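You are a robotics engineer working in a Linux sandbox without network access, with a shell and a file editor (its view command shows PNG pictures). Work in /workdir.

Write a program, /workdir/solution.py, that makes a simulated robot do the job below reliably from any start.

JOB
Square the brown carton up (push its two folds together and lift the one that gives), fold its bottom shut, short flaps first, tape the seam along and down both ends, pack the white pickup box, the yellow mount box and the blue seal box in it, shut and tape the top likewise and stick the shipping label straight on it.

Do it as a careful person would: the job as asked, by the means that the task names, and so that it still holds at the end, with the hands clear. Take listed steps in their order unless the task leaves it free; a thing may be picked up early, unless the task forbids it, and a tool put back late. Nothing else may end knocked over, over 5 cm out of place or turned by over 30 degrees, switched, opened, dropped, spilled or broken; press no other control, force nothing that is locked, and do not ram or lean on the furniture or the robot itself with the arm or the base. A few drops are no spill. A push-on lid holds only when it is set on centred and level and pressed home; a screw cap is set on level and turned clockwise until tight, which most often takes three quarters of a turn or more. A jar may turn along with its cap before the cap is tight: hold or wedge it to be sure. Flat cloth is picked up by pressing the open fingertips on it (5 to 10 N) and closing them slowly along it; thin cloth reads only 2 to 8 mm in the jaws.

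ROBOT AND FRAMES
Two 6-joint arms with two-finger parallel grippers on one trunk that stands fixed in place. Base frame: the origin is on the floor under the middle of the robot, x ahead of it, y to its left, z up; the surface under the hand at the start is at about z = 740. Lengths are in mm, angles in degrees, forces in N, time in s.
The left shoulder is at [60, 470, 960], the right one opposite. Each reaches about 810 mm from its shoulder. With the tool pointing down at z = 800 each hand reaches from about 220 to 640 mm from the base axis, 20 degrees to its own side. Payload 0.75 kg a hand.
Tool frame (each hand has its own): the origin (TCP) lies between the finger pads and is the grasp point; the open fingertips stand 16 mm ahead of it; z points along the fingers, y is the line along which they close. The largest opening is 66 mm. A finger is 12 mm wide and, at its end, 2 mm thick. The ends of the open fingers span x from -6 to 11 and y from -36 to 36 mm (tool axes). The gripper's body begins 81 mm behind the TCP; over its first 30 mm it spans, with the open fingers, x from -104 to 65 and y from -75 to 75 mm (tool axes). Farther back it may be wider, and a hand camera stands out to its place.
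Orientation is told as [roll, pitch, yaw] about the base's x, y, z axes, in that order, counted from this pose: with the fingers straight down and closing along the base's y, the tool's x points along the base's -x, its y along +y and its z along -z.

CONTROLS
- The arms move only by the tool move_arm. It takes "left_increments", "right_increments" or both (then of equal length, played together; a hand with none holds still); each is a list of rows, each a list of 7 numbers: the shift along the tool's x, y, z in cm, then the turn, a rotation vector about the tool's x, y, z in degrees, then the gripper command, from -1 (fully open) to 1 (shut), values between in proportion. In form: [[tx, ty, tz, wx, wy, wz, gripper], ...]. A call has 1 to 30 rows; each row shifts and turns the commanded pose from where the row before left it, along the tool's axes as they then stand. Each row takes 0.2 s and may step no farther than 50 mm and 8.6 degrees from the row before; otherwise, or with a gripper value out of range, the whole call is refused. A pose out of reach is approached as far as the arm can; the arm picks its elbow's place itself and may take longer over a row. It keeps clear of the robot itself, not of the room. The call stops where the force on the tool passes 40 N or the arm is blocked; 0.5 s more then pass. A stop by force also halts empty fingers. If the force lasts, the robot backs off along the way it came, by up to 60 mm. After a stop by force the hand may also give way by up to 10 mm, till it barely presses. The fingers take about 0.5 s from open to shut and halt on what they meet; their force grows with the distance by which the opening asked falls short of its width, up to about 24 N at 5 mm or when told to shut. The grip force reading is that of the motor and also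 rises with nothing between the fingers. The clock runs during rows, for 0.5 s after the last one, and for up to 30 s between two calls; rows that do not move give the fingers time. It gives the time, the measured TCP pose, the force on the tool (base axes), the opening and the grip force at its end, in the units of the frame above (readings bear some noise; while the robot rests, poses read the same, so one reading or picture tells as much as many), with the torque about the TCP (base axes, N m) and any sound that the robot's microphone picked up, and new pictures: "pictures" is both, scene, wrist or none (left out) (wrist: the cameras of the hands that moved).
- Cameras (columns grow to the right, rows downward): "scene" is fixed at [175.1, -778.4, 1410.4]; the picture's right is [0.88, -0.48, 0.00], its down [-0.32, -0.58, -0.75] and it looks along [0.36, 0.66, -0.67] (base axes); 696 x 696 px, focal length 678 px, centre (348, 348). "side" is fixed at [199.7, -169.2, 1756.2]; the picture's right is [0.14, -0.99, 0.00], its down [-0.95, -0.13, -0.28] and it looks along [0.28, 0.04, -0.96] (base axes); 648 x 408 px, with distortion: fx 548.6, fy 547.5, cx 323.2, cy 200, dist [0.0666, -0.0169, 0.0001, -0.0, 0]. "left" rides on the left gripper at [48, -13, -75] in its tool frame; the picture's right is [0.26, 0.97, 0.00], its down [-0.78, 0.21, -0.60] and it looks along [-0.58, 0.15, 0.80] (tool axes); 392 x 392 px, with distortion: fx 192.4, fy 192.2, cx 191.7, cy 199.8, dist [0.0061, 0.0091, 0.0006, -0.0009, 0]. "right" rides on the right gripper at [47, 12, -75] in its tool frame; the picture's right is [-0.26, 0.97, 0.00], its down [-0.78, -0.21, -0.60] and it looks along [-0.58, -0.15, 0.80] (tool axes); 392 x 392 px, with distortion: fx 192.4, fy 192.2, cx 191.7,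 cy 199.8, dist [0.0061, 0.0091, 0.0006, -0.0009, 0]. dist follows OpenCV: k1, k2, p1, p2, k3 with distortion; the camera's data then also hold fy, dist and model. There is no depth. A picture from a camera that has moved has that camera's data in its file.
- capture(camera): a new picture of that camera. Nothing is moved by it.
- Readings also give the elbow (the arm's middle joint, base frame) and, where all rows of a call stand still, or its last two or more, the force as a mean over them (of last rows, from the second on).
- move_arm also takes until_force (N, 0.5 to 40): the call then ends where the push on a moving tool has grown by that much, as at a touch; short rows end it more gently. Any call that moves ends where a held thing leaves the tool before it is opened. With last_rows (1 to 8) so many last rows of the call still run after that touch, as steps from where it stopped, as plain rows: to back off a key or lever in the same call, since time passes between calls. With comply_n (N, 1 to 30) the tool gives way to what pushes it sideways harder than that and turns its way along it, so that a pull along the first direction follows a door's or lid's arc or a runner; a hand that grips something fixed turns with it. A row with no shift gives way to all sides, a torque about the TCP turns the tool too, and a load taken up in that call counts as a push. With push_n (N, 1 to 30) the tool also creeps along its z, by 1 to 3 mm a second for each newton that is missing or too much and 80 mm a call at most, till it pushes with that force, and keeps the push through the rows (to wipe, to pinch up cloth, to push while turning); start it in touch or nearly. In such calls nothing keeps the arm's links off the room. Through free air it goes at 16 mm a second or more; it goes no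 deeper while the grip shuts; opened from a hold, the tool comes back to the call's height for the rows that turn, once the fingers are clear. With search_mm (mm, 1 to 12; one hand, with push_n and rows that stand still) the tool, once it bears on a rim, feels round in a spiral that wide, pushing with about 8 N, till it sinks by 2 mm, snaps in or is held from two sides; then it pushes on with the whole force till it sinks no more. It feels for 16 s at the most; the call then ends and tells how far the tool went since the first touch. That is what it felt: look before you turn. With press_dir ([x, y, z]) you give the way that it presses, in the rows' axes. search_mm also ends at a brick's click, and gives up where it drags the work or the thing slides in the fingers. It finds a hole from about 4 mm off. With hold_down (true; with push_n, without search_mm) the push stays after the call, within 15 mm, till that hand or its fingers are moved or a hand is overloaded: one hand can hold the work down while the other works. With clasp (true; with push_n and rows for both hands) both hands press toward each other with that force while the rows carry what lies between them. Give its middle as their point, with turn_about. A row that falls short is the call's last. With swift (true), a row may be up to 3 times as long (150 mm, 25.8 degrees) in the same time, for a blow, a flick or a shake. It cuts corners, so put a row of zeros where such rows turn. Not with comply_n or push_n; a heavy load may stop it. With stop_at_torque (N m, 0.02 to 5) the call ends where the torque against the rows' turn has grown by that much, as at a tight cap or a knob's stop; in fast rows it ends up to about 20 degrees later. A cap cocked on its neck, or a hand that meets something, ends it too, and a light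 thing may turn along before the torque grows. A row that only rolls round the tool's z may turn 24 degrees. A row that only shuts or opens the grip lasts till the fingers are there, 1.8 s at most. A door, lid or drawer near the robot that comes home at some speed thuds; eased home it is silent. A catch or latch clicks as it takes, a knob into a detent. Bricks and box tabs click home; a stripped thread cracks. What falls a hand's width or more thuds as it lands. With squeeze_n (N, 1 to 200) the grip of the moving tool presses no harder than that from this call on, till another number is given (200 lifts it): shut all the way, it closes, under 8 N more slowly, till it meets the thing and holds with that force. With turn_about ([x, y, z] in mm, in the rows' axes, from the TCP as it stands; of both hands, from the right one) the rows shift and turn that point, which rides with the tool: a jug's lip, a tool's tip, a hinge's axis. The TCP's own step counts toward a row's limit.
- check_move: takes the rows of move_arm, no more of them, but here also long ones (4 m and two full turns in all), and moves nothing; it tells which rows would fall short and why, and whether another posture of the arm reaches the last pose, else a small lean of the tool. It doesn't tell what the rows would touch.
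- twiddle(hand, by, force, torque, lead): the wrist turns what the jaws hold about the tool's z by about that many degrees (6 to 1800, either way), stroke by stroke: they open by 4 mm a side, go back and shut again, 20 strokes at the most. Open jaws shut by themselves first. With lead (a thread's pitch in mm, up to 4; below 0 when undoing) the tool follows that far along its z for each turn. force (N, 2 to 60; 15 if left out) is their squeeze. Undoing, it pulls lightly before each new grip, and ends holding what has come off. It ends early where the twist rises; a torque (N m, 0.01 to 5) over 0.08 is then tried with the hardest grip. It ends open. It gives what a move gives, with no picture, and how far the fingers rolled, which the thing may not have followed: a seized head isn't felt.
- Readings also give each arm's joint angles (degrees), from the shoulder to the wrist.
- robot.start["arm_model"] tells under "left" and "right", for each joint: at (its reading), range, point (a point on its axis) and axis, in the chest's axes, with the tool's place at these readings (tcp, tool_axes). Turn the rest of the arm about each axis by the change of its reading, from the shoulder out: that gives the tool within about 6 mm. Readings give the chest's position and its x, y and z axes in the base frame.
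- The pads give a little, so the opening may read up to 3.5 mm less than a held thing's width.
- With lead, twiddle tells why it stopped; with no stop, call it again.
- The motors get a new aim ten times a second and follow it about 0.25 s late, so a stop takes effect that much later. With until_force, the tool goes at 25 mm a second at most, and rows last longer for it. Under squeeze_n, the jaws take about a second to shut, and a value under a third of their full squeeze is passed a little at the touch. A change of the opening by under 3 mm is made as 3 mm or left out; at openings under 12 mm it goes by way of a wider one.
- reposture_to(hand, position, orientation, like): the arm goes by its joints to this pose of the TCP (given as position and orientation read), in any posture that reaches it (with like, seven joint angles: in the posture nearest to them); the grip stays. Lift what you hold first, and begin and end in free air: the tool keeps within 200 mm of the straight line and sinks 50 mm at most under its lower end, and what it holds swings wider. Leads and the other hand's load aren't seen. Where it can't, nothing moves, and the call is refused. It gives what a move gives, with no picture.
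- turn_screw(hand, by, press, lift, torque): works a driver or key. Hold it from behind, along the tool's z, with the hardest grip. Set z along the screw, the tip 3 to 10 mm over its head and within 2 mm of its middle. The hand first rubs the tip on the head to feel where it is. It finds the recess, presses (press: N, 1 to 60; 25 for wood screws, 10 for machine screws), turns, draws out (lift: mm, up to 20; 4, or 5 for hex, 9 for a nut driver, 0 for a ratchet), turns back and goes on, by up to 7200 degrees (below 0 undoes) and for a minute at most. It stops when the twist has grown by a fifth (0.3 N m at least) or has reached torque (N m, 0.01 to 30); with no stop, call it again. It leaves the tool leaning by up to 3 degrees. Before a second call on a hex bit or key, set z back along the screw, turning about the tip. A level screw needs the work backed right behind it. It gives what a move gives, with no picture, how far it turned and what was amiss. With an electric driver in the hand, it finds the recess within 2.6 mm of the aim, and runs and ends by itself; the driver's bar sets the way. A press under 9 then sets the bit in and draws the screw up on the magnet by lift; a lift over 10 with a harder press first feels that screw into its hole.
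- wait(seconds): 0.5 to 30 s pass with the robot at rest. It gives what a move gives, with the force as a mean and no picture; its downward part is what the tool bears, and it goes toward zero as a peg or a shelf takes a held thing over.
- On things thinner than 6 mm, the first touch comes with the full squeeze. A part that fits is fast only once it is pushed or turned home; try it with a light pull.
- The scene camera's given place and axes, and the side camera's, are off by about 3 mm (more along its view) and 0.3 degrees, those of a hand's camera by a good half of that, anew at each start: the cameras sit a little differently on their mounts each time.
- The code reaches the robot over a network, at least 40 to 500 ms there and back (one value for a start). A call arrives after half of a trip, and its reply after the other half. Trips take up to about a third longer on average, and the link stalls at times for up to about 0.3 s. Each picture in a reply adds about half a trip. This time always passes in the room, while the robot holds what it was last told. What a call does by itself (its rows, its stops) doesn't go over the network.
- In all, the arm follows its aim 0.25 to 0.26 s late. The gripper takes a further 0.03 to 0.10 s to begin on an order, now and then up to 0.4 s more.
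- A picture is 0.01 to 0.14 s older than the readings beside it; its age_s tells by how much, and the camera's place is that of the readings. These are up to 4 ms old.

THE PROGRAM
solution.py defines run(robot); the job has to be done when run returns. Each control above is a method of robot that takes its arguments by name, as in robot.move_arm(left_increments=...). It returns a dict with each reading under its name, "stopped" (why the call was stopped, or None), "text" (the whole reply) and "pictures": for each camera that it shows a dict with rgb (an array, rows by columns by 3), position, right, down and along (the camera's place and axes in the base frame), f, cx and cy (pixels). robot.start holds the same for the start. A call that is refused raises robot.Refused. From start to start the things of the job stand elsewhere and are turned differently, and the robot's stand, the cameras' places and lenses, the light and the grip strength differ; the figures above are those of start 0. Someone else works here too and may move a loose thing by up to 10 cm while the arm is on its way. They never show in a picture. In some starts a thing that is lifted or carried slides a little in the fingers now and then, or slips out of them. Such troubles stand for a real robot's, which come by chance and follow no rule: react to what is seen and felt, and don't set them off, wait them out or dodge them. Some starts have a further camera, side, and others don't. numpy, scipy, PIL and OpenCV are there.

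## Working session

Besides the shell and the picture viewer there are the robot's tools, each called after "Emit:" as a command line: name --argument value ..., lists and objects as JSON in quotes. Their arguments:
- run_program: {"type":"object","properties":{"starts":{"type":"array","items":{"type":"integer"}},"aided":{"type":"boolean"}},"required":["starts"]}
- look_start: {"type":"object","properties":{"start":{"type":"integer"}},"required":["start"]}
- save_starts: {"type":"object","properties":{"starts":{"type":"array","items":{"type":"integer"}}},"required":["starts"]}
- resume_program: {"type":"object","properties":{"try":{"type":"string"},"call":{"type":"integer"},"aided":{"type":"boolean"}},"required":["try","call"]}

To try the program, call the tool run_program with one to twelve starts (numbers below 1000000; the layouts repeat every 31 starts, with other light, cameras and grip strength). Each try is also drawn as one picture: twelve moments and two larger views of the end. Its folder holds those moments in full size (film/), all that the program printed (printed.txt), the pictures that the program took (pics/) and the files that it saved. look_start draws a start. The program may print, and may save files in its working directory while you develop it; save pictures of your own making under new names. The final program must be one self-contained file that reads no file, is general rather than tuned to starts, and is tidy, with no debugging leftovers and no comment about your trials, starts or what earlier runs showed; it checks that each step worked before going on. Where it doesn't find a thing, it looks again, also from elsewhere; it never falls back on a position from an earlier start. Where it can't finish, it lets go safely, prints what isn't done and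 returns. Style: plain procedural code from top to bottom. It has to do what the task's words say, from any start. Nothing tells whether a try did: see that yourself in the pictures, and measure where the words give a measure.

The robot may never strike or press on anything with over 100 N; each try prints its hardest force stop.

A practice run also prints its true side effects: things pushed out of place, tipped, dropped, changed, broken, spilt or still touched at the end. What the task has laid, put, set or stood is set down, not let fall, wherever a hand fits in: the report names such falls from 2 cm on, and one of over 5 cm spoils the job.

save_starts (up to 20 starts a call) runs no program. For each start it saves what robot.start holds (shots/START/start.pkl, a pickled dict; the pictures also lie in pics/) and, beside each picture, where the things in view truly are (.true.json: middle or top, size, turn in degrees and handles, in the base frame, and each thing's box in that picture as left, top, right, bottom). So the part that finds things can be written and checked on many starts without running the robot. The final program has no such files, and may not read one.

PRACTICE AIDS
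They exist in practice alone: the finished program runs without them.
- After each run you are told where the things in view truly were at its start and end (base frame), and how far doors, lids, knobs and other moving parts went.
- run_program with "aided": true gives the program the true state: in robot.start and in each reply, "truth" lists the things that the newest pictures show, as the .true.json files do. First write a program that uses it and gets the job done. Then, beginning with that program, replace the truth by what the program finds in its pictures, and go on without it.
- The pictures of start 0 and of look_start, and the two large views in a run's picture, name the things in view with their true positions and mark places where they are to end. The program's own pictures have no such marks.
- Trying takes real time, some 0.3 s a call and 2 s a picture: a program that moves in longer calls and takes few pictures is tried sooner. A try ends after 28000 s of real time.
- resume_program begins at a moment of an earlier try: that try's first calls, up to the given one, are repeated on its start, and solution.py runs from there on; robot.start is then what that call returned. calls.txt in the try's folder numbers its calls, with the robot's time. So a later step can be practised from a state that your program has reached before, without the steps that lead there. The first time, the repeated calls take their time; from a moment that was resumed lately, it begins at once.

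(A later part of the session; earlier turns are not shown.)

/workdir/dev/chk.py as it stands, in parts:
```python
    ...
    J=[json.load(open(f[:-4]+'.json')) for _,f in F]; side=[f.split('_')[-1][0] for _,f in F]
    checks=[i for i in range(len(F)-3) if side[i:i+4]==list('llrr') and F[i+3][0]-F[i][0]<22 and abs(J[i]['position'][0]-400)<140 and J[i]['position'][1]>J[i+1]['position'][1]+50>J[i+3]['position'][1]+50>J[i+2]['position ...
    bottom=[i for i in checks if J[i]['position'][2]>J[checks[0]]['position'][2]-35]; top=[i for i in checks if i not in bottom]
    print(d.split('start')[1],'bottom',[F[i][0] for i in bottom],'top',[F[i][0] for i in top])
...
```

View /tmp/a.png

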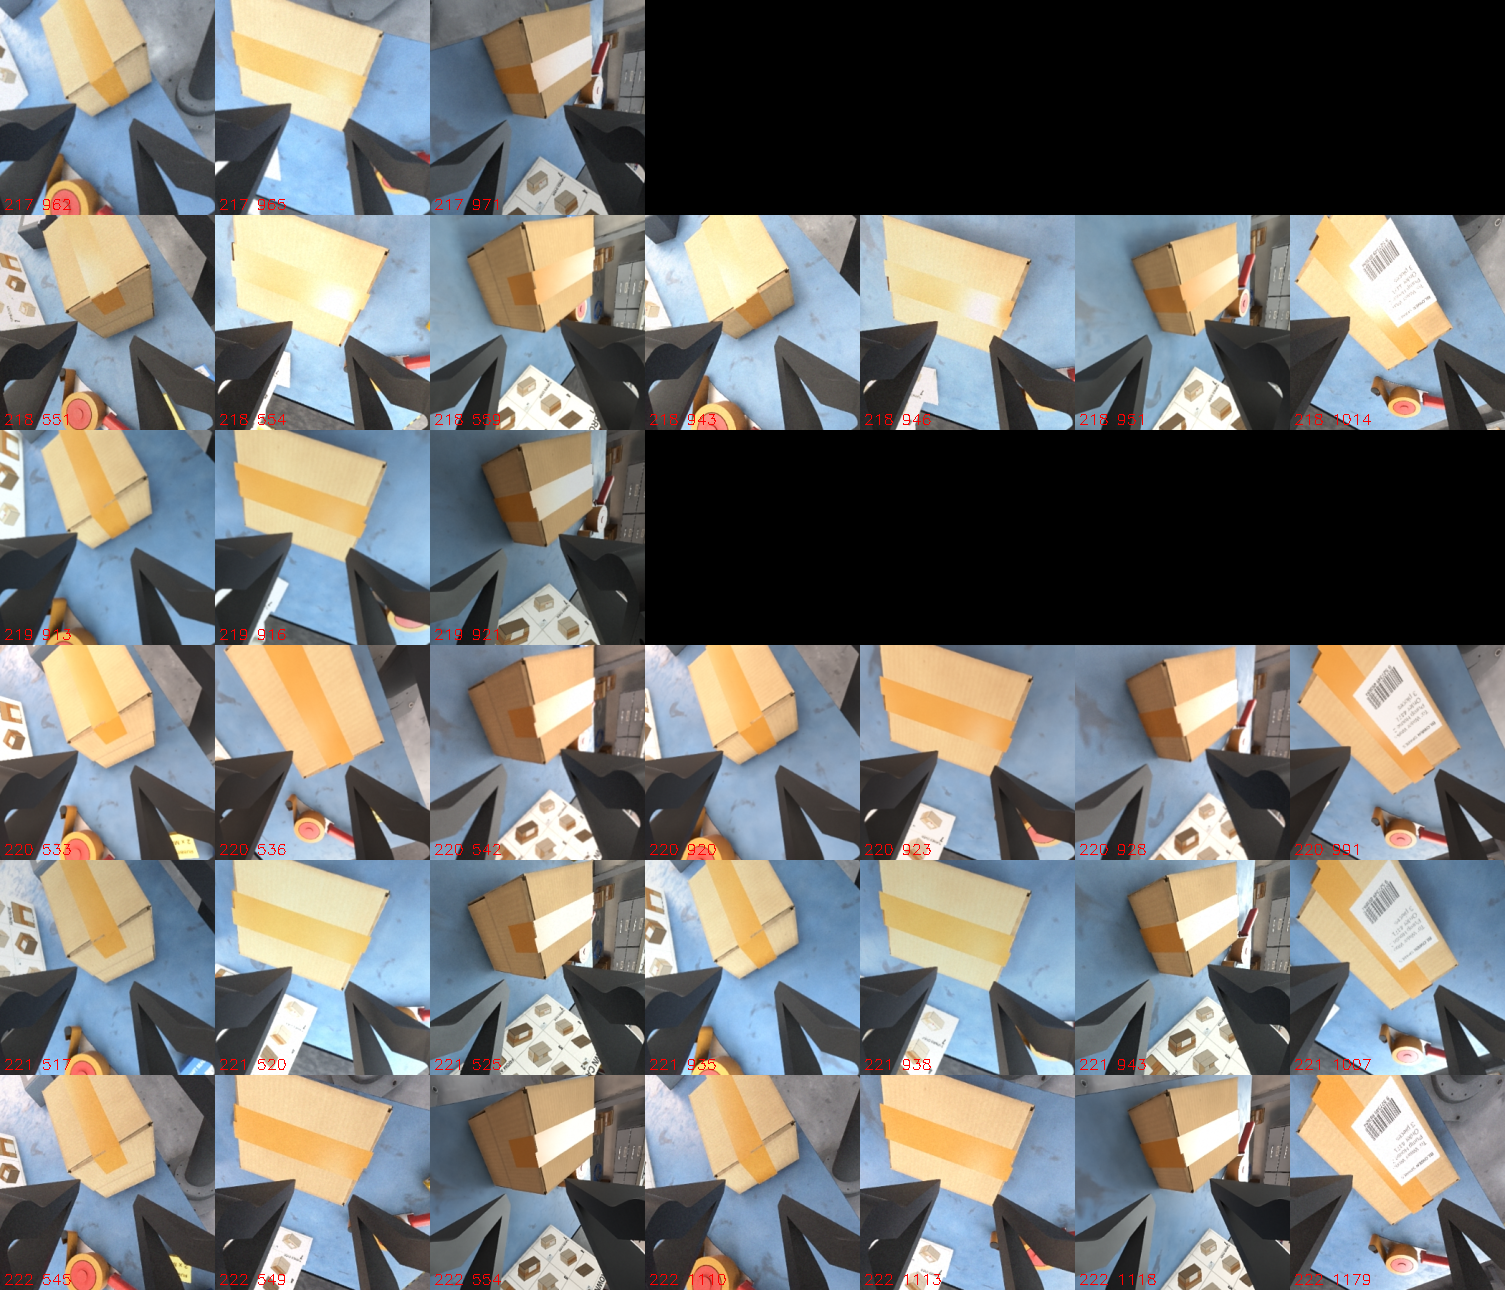

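```bash
cd /workdir; python3 - <<'E'
import re
s=open('dev/chk.py').read()
a=s.index("    checks=["); b=s.index("    bottom=[")
s=s[:a]+"    checks=[i for i in range(len(F)-3) if side[i:i+4]==list('llrr') and F[i+3][0]-F[i][0]<26 and J[i]['position'][1]-J[i+2]['position'][1]>380 and abs(J[i+1]['position'][1]-J[i+3]['position'][1])<400 and J[i+1]['position'][2]>J[i]['position'][2]-40 and abs(J[i]['position'][2]-J[i+2]['position'][2])<90]\n"+s[b:]
s=s.replace("bottom=[i for i in checks if J[i]['position'][2]>J[checks[0]]['position'][2]-35]","bottom=[i for i in checks if F[i][0]<F[checks[0]][0]+300]")
open('dev/chk.py','w').write(s)
E
python3 dev/chk.py 095 0 12; S=200 python3 dev/chk.py 095 6 6 >/dev/null; cp /tmp/a.png /tmp/b.png; S=200 python3 dev/chk.py 095 0 3 > /dev/null; python3 -c "
import cv2,numpy as np
a=cv2.imread('/tmp/a.png');b=cv2.imread('/tmp/b.png'); cv2.imwrite('/tmp/a.png',np.vstack([a[:200],a[400:],b]))"
```

```text
217 bottom [578] top [962]
218 bottom [551] top [943]
219 bottom [539] top [913]
220 bottom [533] top [920]
221 bottom [517] top [935]
222 bottom [545] top [955, 1110]
223 bottom [550] top [951]
224 bottom [503] top [894]
225 bottom [494] top [892]
226 bottom [518] top [907]
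227 bottom [554] top [932]
228 bottom [520] top [929]
```

View /tmp/a.png

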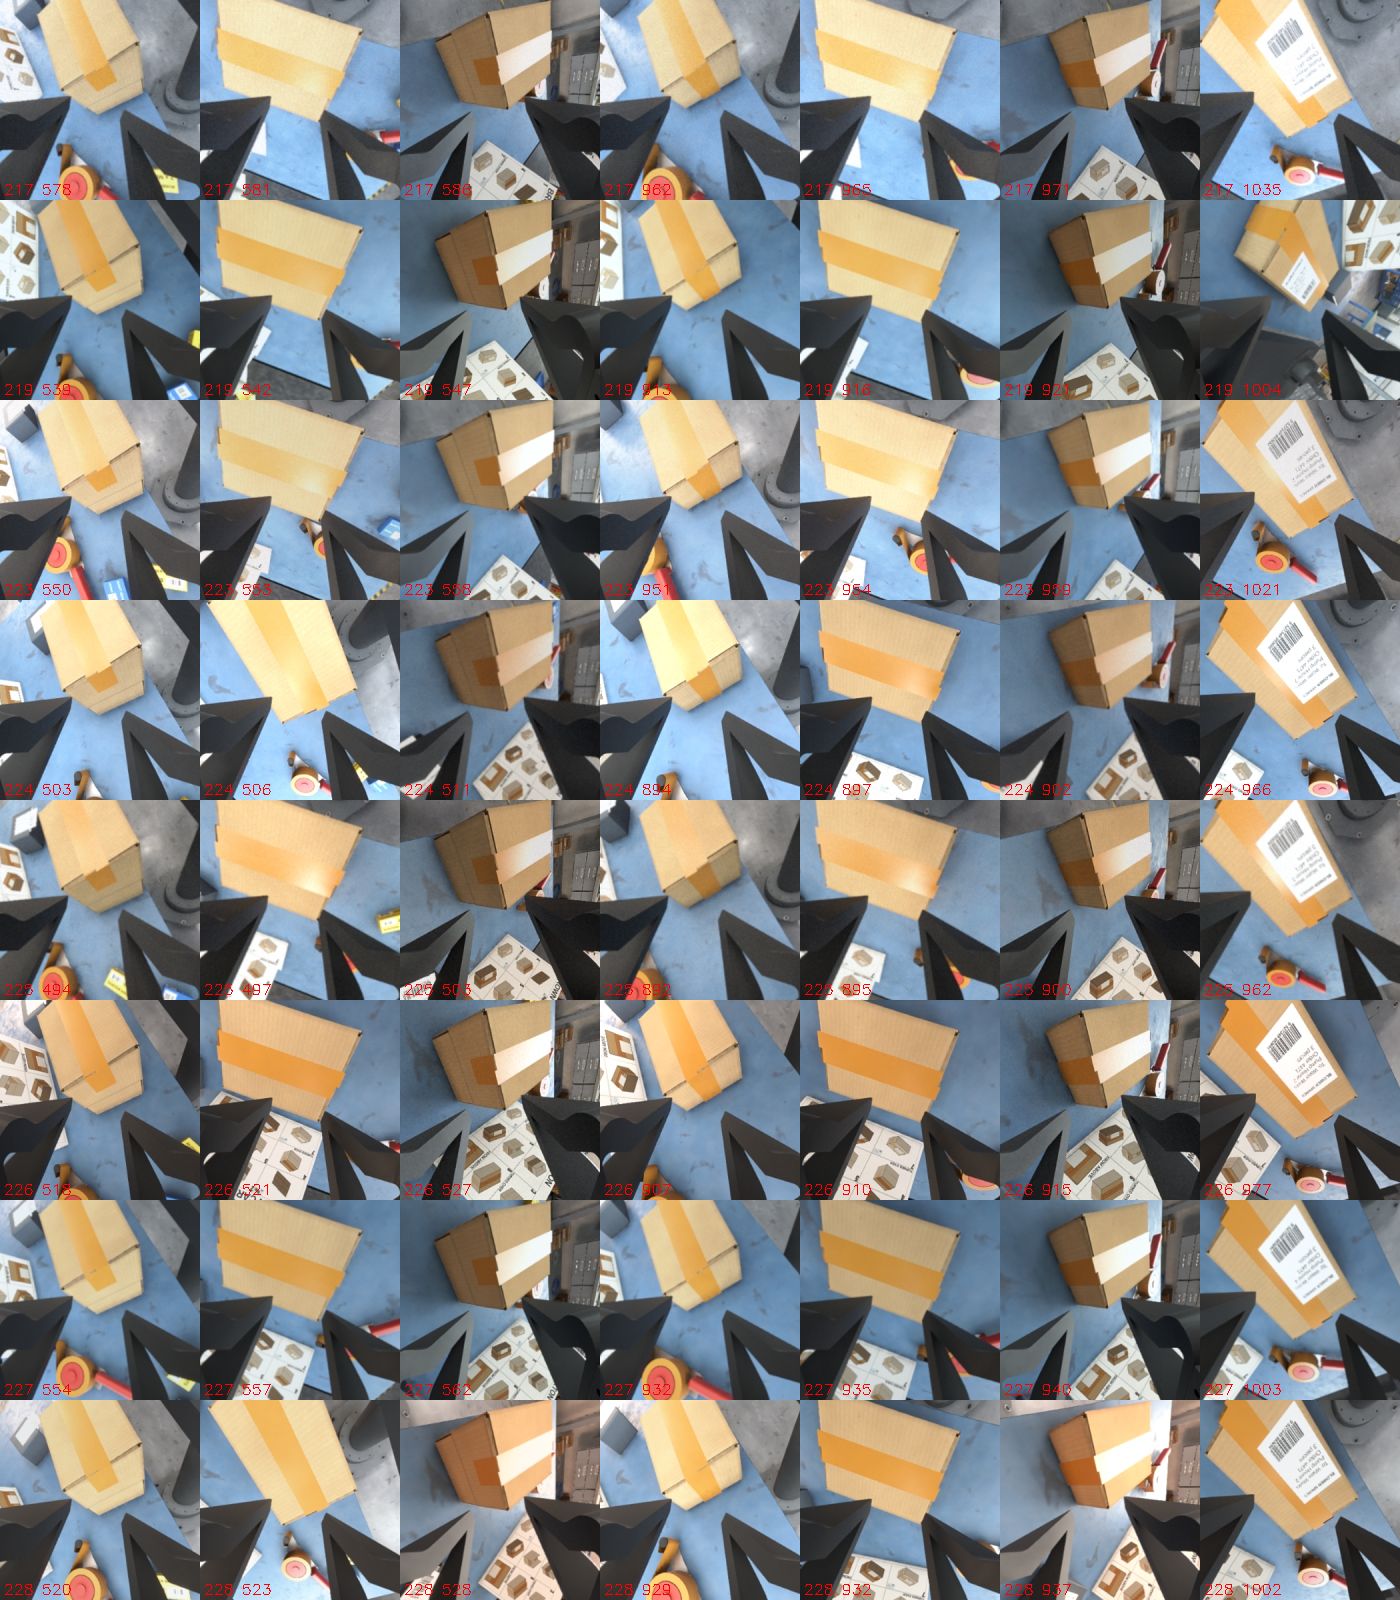

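```bash
cd /workdir; sed -n 1,45p solution.py; grep -n "^# ---" solution.py; grep -n "#" solution.py | grep -v "^[0-9]*:# ---" | cut -c1-150
```

```text
"""Erects a flat carton, tapes its bottom, packs three boxes, tapes its top and labels it.

Lengths are in mm, angles in degrees and forces in N. Poses are 4x4 matrices in the base frame.
Everything is found with the two hand cameras, after the arms have been calibrated on the flat carton.
"""
import re
from contextlib import suppress
from itertools import product
from types import SimpleNamespace

import cv2
import numpy as np
from scipy.ndimage import gaussian_filter, map_coordinates
from scipy.spatial import cKDTree
from scipy.spatial.transform import Rotation


class Trouble(Exception):
    """A step did not work."""


class Dropped(Trouble):
    """A thing slipped out of the fingers."""


class OutOfSight(Trouble):
    """No camera can be brought to see a place."""


# ---------------------------------------------------------------- geometry

X, Y, Z = np.eye(3)


def sin(angle):
    return np.sin(np.radians(angle))


def cos(angle):
    return np.cos(np.radians(angle))


def wrap(angle, period=360):
    return (angle + period / 2) % period - period / 2

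30:# ---------------------------------------------------------------- geometry
152:# ---------------------------------------------------------------- the arms' build
254:# ---------------------------------------------------------------- moving the arms
605:# ---------------------------------------------------------------- the things' shapes
699:# ---------------------------------------------------------------- seeing
924:# ---------------------------------------------------------------- finding the things
1169:# ---------------------------------------------------------------- picking up and putting down
1361:# ---------------------------------------------------------------- erecting the carton
1644:# ---------------------------------------------------------------- turning the carton and shutting its flaps
1862:# ---------------------------------------------------------------- taping
2020:# ---------------------------------------------------------------- turning the carton over and packing it
2136:# ---------------------------------------------------------------- the label
2235:# ---------------------------------------------------------------- the job
120:# A solid is a cuboid, given as the pose of its middle and its half sizes.
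161:STIFFNESS = np.array([70, 230, 350, 55, 200, 10.0])  # N m per radian
162:HAND_WEIGHT = np.array([0, 8.5, 7.5, 4, 4, 0])  # the weight at the hand that each joint's motor does not allow for
163:FRICTION = np.array([0.05, 0.45, 0.25, 0.1, 0.1, 0.1])  # the angle by which each joint trails its aim
167:mounting = {side: np.eye(4) for side in SIDES}  # how far each arm stands off its nominal place
169:# Points of the hand, in the tool's frame.
261:# What is known of the arms and of the things on the table; run() fills these in.
388:            # Card that only lay between open fingers also counts as a held thing when it leaves them.
607:# The carton's own frame: x along the front wall, y towards the far end, z towards the back wall.
609:HINGE = {"front": 50.5, "right": 47.0, "back": 50.5, "left": 47.0}  # of a wall's flaps, from the wall's middle
610:OPEN_END, FAR_END = -1, 1  # the end that is being worked on, and the other one
682:# All other things have their frame on the table, under their middle.
868:        # The last unknown is the width by which blur and dark cut edges make every outline look smaller.
947:# Of each thing: its tint, the height and the stencil of that tint from above, the tinted shapes and its turns.
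1256:        # Glare can hide it from here; then it is enough that it has stayed where it was at the last approach.
1363:ACROSS = -90.0  # the carton's yaw when its long walls face the robot
1646:SLANTED = -135.0  # the carton's yaw for taping
1864:END = LONG / 2 + CARD  # from the carton's middle to the outside of an end wall
2022:# Each box's place in the seam's frame.
```

```bash
cd /workdir; cat dev/p/6_flaps.py | grep -v "^\s*note("
```

```text
# ---------------------------------------------------------------- turning the carton and shutting its flaps

SLANTED = -135.0  # the carton's yaw for taping
FRONT, BACK = ("front", OPEN_END), ("back", OPEN_END)
SHORT_FLAPS = ("left", OPEN_END), ("right", OPEN_END)


def seam_frame(frame=None):
    """The frame on the open end of the standing carton, level with the hinges; x runs along the seam to the left."""
    return (things[CARTON].frame if frame is None else frame) @ pose(OPEN_END * HINGE["front"] * Y, rx(90) @ rz(180))


def bend(flaps):
    things[CARTON].flaps.update(flaps)
    set_carton()


def swing(goal):
    """Slides the standing carton to an x, y and yaw, with the fingers astride two opposite upright edges."""
    carton = things[CARTON]
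    start = place_of(carton.frame)
    start[2] = goal[2] + wrap(start[2] - goal[2])
    corner = np.array([LONG + SHORT * cos(carton.skew), SHORT * sin(carton.skew), 0]) / 2 + (CARD, CARD, 0)
    squeeze, at = 1 + 2 * (is_shut(OPEN_END) + is_shut(FAR_END)) + len(world.packed), TIP - 6 * X

    def finger(side, share, lean, out, push=0):
        frame, inward = on_table(*start + (goal - start) * share) @ pose(62 * Z, rz(180)), SIGN[side] * unit((1, 1, 0))
        tool = frame @ aimed((21 - out) * inward - SIGN[side] * corner, cos(lean) * inward - sin(lean) * Z,
                             np.cross(Z, inward), at)
        return pushing(side, eased(side, tool, 8), SIGN[side] * push * frame[:3, :3] @ unit(corner), at)

    def astride(share, out=0, push=0):
        return {side: finger(side, share, leans[side], out, push) for side in SIDES}

    def room(side, lean):
        return min(20, room_for([{side: finger(side, share, lean, 45)} for share in (0, 1)], [CARTON]))

    leans = {side: max(choice, key=lambda lean: room(side, lean))
             for side, choice in ((LEFT, (34, 42, 26)), (RIGHT, (56, 48)))}
    foresee({"place": goal})
    jaws(SIDES, 42)
    bring({side: over(side, tool, 50) for side, tool in astride(0, 45).items()}, *map(astride, np.linspace(0, 1, 7)))
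    go(astride(0, 35), astride(0, 14), step=15)
    move(astride(0), astride(0, push=squeeze), step=6)
    count = int(norm((goal - start) * (1, 1, 3)) / 15) + 1
    move(*(astride(share, push=squeeze) for share in shares(count)), step=15, pause=2)
    move(astride(1), astride(1, 35), step=8)
    withdraw(SIDES, 60 * Z)
    set_carton(goal)
    measure_carton()


def turn_to(yaw, spot=None):
    goal = np.array([*(world.spot if spot is None else spot), yaw])
    for attempt in range(4):
        if (np.abs(wrap(goal - place_of(things[CARTON].frame))) < np.array([25, 18, 6]) + 2 * attempt).all():
            return
        swing(goal)
    raise Trouble("the carton does not follow the hands")


def on_short_flap(angle, y, reach=50, off=0):
    """A point on the outside of the left short flap, in the seam's frame."""
    return apply(pose((LONG / 2, y, -CARD), ry(-angle)), (4.5 + off, 0, reach))


def on_long_flap(way, x, angle, reach, off=0):
    """A point on the outside of the front (way 1) or back flap, in the seam's frame, and the flap's inward normal."""
    flap = pose((x, way * SHORT / 2, 0), rx(way * angle))
    return apply(flap, (0, way * (4.5 + off), reach)), -way * flap[:3, 1]


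def straddle(point, tilt, roll=0, press=0):
    """The front fingertips are at the point, mirrored for the right hand; rolling raises the other fingers."""
    stage, seam = {}, seam_frame()
    for side in SIDES:
        way = SIGN[side]
        orientation = axes((way * sin(tilt), 0, -cos(tilt)), -way * Y) @ rz(-way * roll)
        finger = np.array([0, -way * (arms[side].jaws / 2 + 1), TIP[2]])
        tool = seam @ pose(point * (-way, 1, 1) - orientation @ finger, orientation)
        stage[side] = pushing(side, tool, -press * Z, finger)
    return stage


def fold_short_flaps():
    """Folds both short flaps in, beyond level; they spring half way back."""
    def centred(angle, off=0):
        return straddle(on_short_flap(angle, OPEN / 2 + 1, 58 if angle < 25 else 55, off),
                        np.clip(84 - angle, 45, 64 if is_shut(FAR_END) else 84))

    for _ in range(3):
        start = min(things[CARTON].flaps.get(flap, 0) for flap in SHORT_FLAPS)
        if start > 35:
            return
        turn_to(ACROSS)
        foresee_flaps(*(dict(zip(SHORT_FLAPS, angles)) for angles in product((start, 52.0), repeat=2)))
        jaws(SIDES, OPEN)
        bring(centred(start, 40))
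        go(centred(start, 12), step=20)
        move(*map(centred, np.linspace(start, 110, 23)), step=8)
        move(*map(centred, (90, 60, 40)), raised(centred(40), 50))
        bend(dict.fromkeys(SHORT_FLAPS, 52.0))
        measure_carton()
    raise Trouble("the short flaps do not stay bent")


def start_back_flap():
    """Bends the back flap over the short ones, far enough for it to keep them down.

    It jams against short flaps that stand up. So one finger of each hand keeps a short flap down,
    while the hand rolls about that finger and the other one shuts on the back flap.
    """
    def on_short(angle, roll=0, press=0, y=-23):
        return straddle(on_short_flap(angle, y, 30), 54, roll, press)

    turn_to(ACROSS)
    wide = -23 + FLAP * sin(min(things[CARTON].flaps.get(BACK, 0), 0))
    foresee_flaps({BACK: 15.0}, {**dict.fromkeys(SHORT_FLAPS, 85.0), BACK: 32.0})
    jaws(SIDES, OPEN)
    bring(raised(on_short(30, y=wide), 70))
    go(raised(on_short(30, y=wide), 5), on_short(30), step=15)
    move(*(on_short(angle, 0, (angle - 30) / 6) for angle in range(40, 91, 10)), step=8)
    move(*(on_short(92, roll, 13) for roll in range(10, 71, 10)), step=10, turn=2.6)
    for opening, press in ((56, 13), (46, 13), (36, 13), (28, 13), (22, 13), (40, 10), (OPEN, 5)):
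        for arm in arms.values():
            arm.jaws = opening
        move(on_short(92, 70, press))
    stage = on_short(85, 70)
    move(stage, *({side: tool @ pose(-back * Z) for side, tool in stage.items()} for back in (20, 70)), step=12)
    bend({**dict.fromkeys(SHORT_FLAPS, 85.0), BACK: 32.0})
    measure_carton()
    if things[CARTON].flaps.get(BACK, 0) < 26:
        raise Trouble("the back flap does not stay bent")


def pinch_front_flap():
    """Takes the upright front flap with the left hand, and gives that hand's pose in the seam's frame."""
    seam, angle = seam_frame(), things[CARTON].flaps.get(FRONT, 0)
    hold = pose(SHORT / 2 * Y, rx(angle)) @ aimed(np.array([-35, CARD / 2, 55]), (-0.1, -0.1, -1), -Y, PAD)
    jaws([LEFT], 46)
    travel(LEFT, eased(LEFT, seam @ hold @ pose(-55 * Z), 4))
    go({LEFT: eased(LEFT, seam @ hold @ pose(-35 * Z), 4)})
    move({LEFT: seam @ hold}, step=12)
    if not grip([LEFT], CARD, 15):
        raise Trouble("the front flap is not between the fingers")
    return hold


def fork_at(seam, point, towards=55, tilt=45, finger=0):
    return seam @ leaning(np.array(point, float), tilt, towards, at=TIP_EDGE + finger * Y)


def shut_long_flaps():
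    """Turns the carton for taping and folds its long flaps; the right hand stays on them."""
    carton = things[CARTON]
    pinched = carton.flaps.get(FRONT, 0) < 20
    if world.packed or not pinched:
        turn_to(SLANTED)
    rest(RIGHT)
    foresee({"place": np.array([*world.spot, SLANTED])})
    if pinched:
        hold, start = pinch_front_flap(), seam_frame()
        if not world.packed:
            set_carton((*world.spot, SLANTED))
            move(*({LEFT: shifted(blend(start, seam_frame(), share) @ hold, 6 * Z)} for share in np.linspace(0, 1, 10)),
                 {LEFT: shifted(seam_frame() @ hold, -4 * Z)}, turn=4, step=12)
        set_carton(place_of(tool_now(LEFT) @ inverse(hold) @ pose(orientation=rz(180))))
    seam = seam_frame()
    foresee_flaps({BACK: 45.0}, {BACK: 45.0, FRONT: 20.0}, {BACK: 45.0, FRONT: 45.0})

    def back_flap(angle, off=0, push=0, brace=0):
        point, inward = on_long_flap(-1, 25, angle, 55, off)
        force = seam[:3, :3] @ (push * inward + brace * Y)
        return {RIGHT: pushing(RIGHT, fork_at(seam, point, finger=OPEN / 2), force)}

    def front_flap(angle, off=0, push=0, reach=64):
        point, inward = on_long_flap(1, -15, angle, reach, off)
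        return {LEFT: pushing(LEFT, seam @ leaning(point, 52, -90, at=TIP[2] * Z), push * seam[:3, :3] @ inward)}

    start = carton.flaps[BACK] - 2
    jaws([RIGHT], OPEN)
    travel(RIGHT, over(RIGHT, back_flap(start, 25)[RIGHT], 35))
    go(back_flap(start, 15))
    move(*(back_flap(angle, push=min(6, (angle - start) / 5)) for angle in np.linspace(start, 85, 7)),
         back_flap(90, push=17), step=10, turn=3)
    if not near(back_flap(90), 18):
        raise Trouble("the back flap does not go down")
    bend({BACK: 90.0})
    start = carton.flaps.get(FRONT, 0)
    if pinched:
        jaws([LEFT], 33)
        withdraw([LEFT], -50 * tool_aimed(LEFT)[:3, 2])
    jaws([LEFT], 0)
    travel(LEFT, over(LEFT, front_flap(start, 25)[LEFT], 40))
    go(front_flap(start, 10), step=15)
    move(*({**front_flap(angle, push=6), **back_flap(90, push=17, brace=6 * cos(angle))}
           for angle in np.linspace(start, 60, 6)[1:]), step=7, turn=3)
    move({**front_flap(75, push=6, reach=58), **back_flap(90, push=13)},
         {**front_flap(90, push=12, reach=52), **back_flap(90, push=13)}, step=8, turn=3)
    bend({FRONT: 90.0})
    heights = [apply(inverse(seam) @ tool_now(side), TIP) for side in SIDES]
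    if max(height[2] for height in heights) > 20:
        raise Trouble("the long flaps do not go down")
    move({RIGHT: fork_at(seam, (55, -39, 8))}, {RIGHT: pushing(RIGHT, fork_at(seam, (55, 0, 8)), 3 * seam[:3, 1])},
         {RIGHT: pushing(RIGHT, fork_at(seam, (55, 0, CARD)), -14 * Z)}, step=8)
    move(*({LEFT: seam @ leaning(np.array(point), 52, -90)} for point in ((-15, 26, 20), (-25, 90, 60))), step=15)


def hold_shut_carton():
    turn_to(SLANTED)
    foresee_flaps({BACK: 45.0, FRONT: 45.0})
    seam = seam_frame()
    jaws([RIGHT], OPEN)
    travel(RIGHT, fork_at(seam, (55, 0, 60)))
    go({RIGHT: fork_at(seam, (55, 0, 20))})
    move({RIGHT: pushing(RIGHT, fork_at(seam, (55, 0, CARD)), -14 * Z)}, step=8)
```

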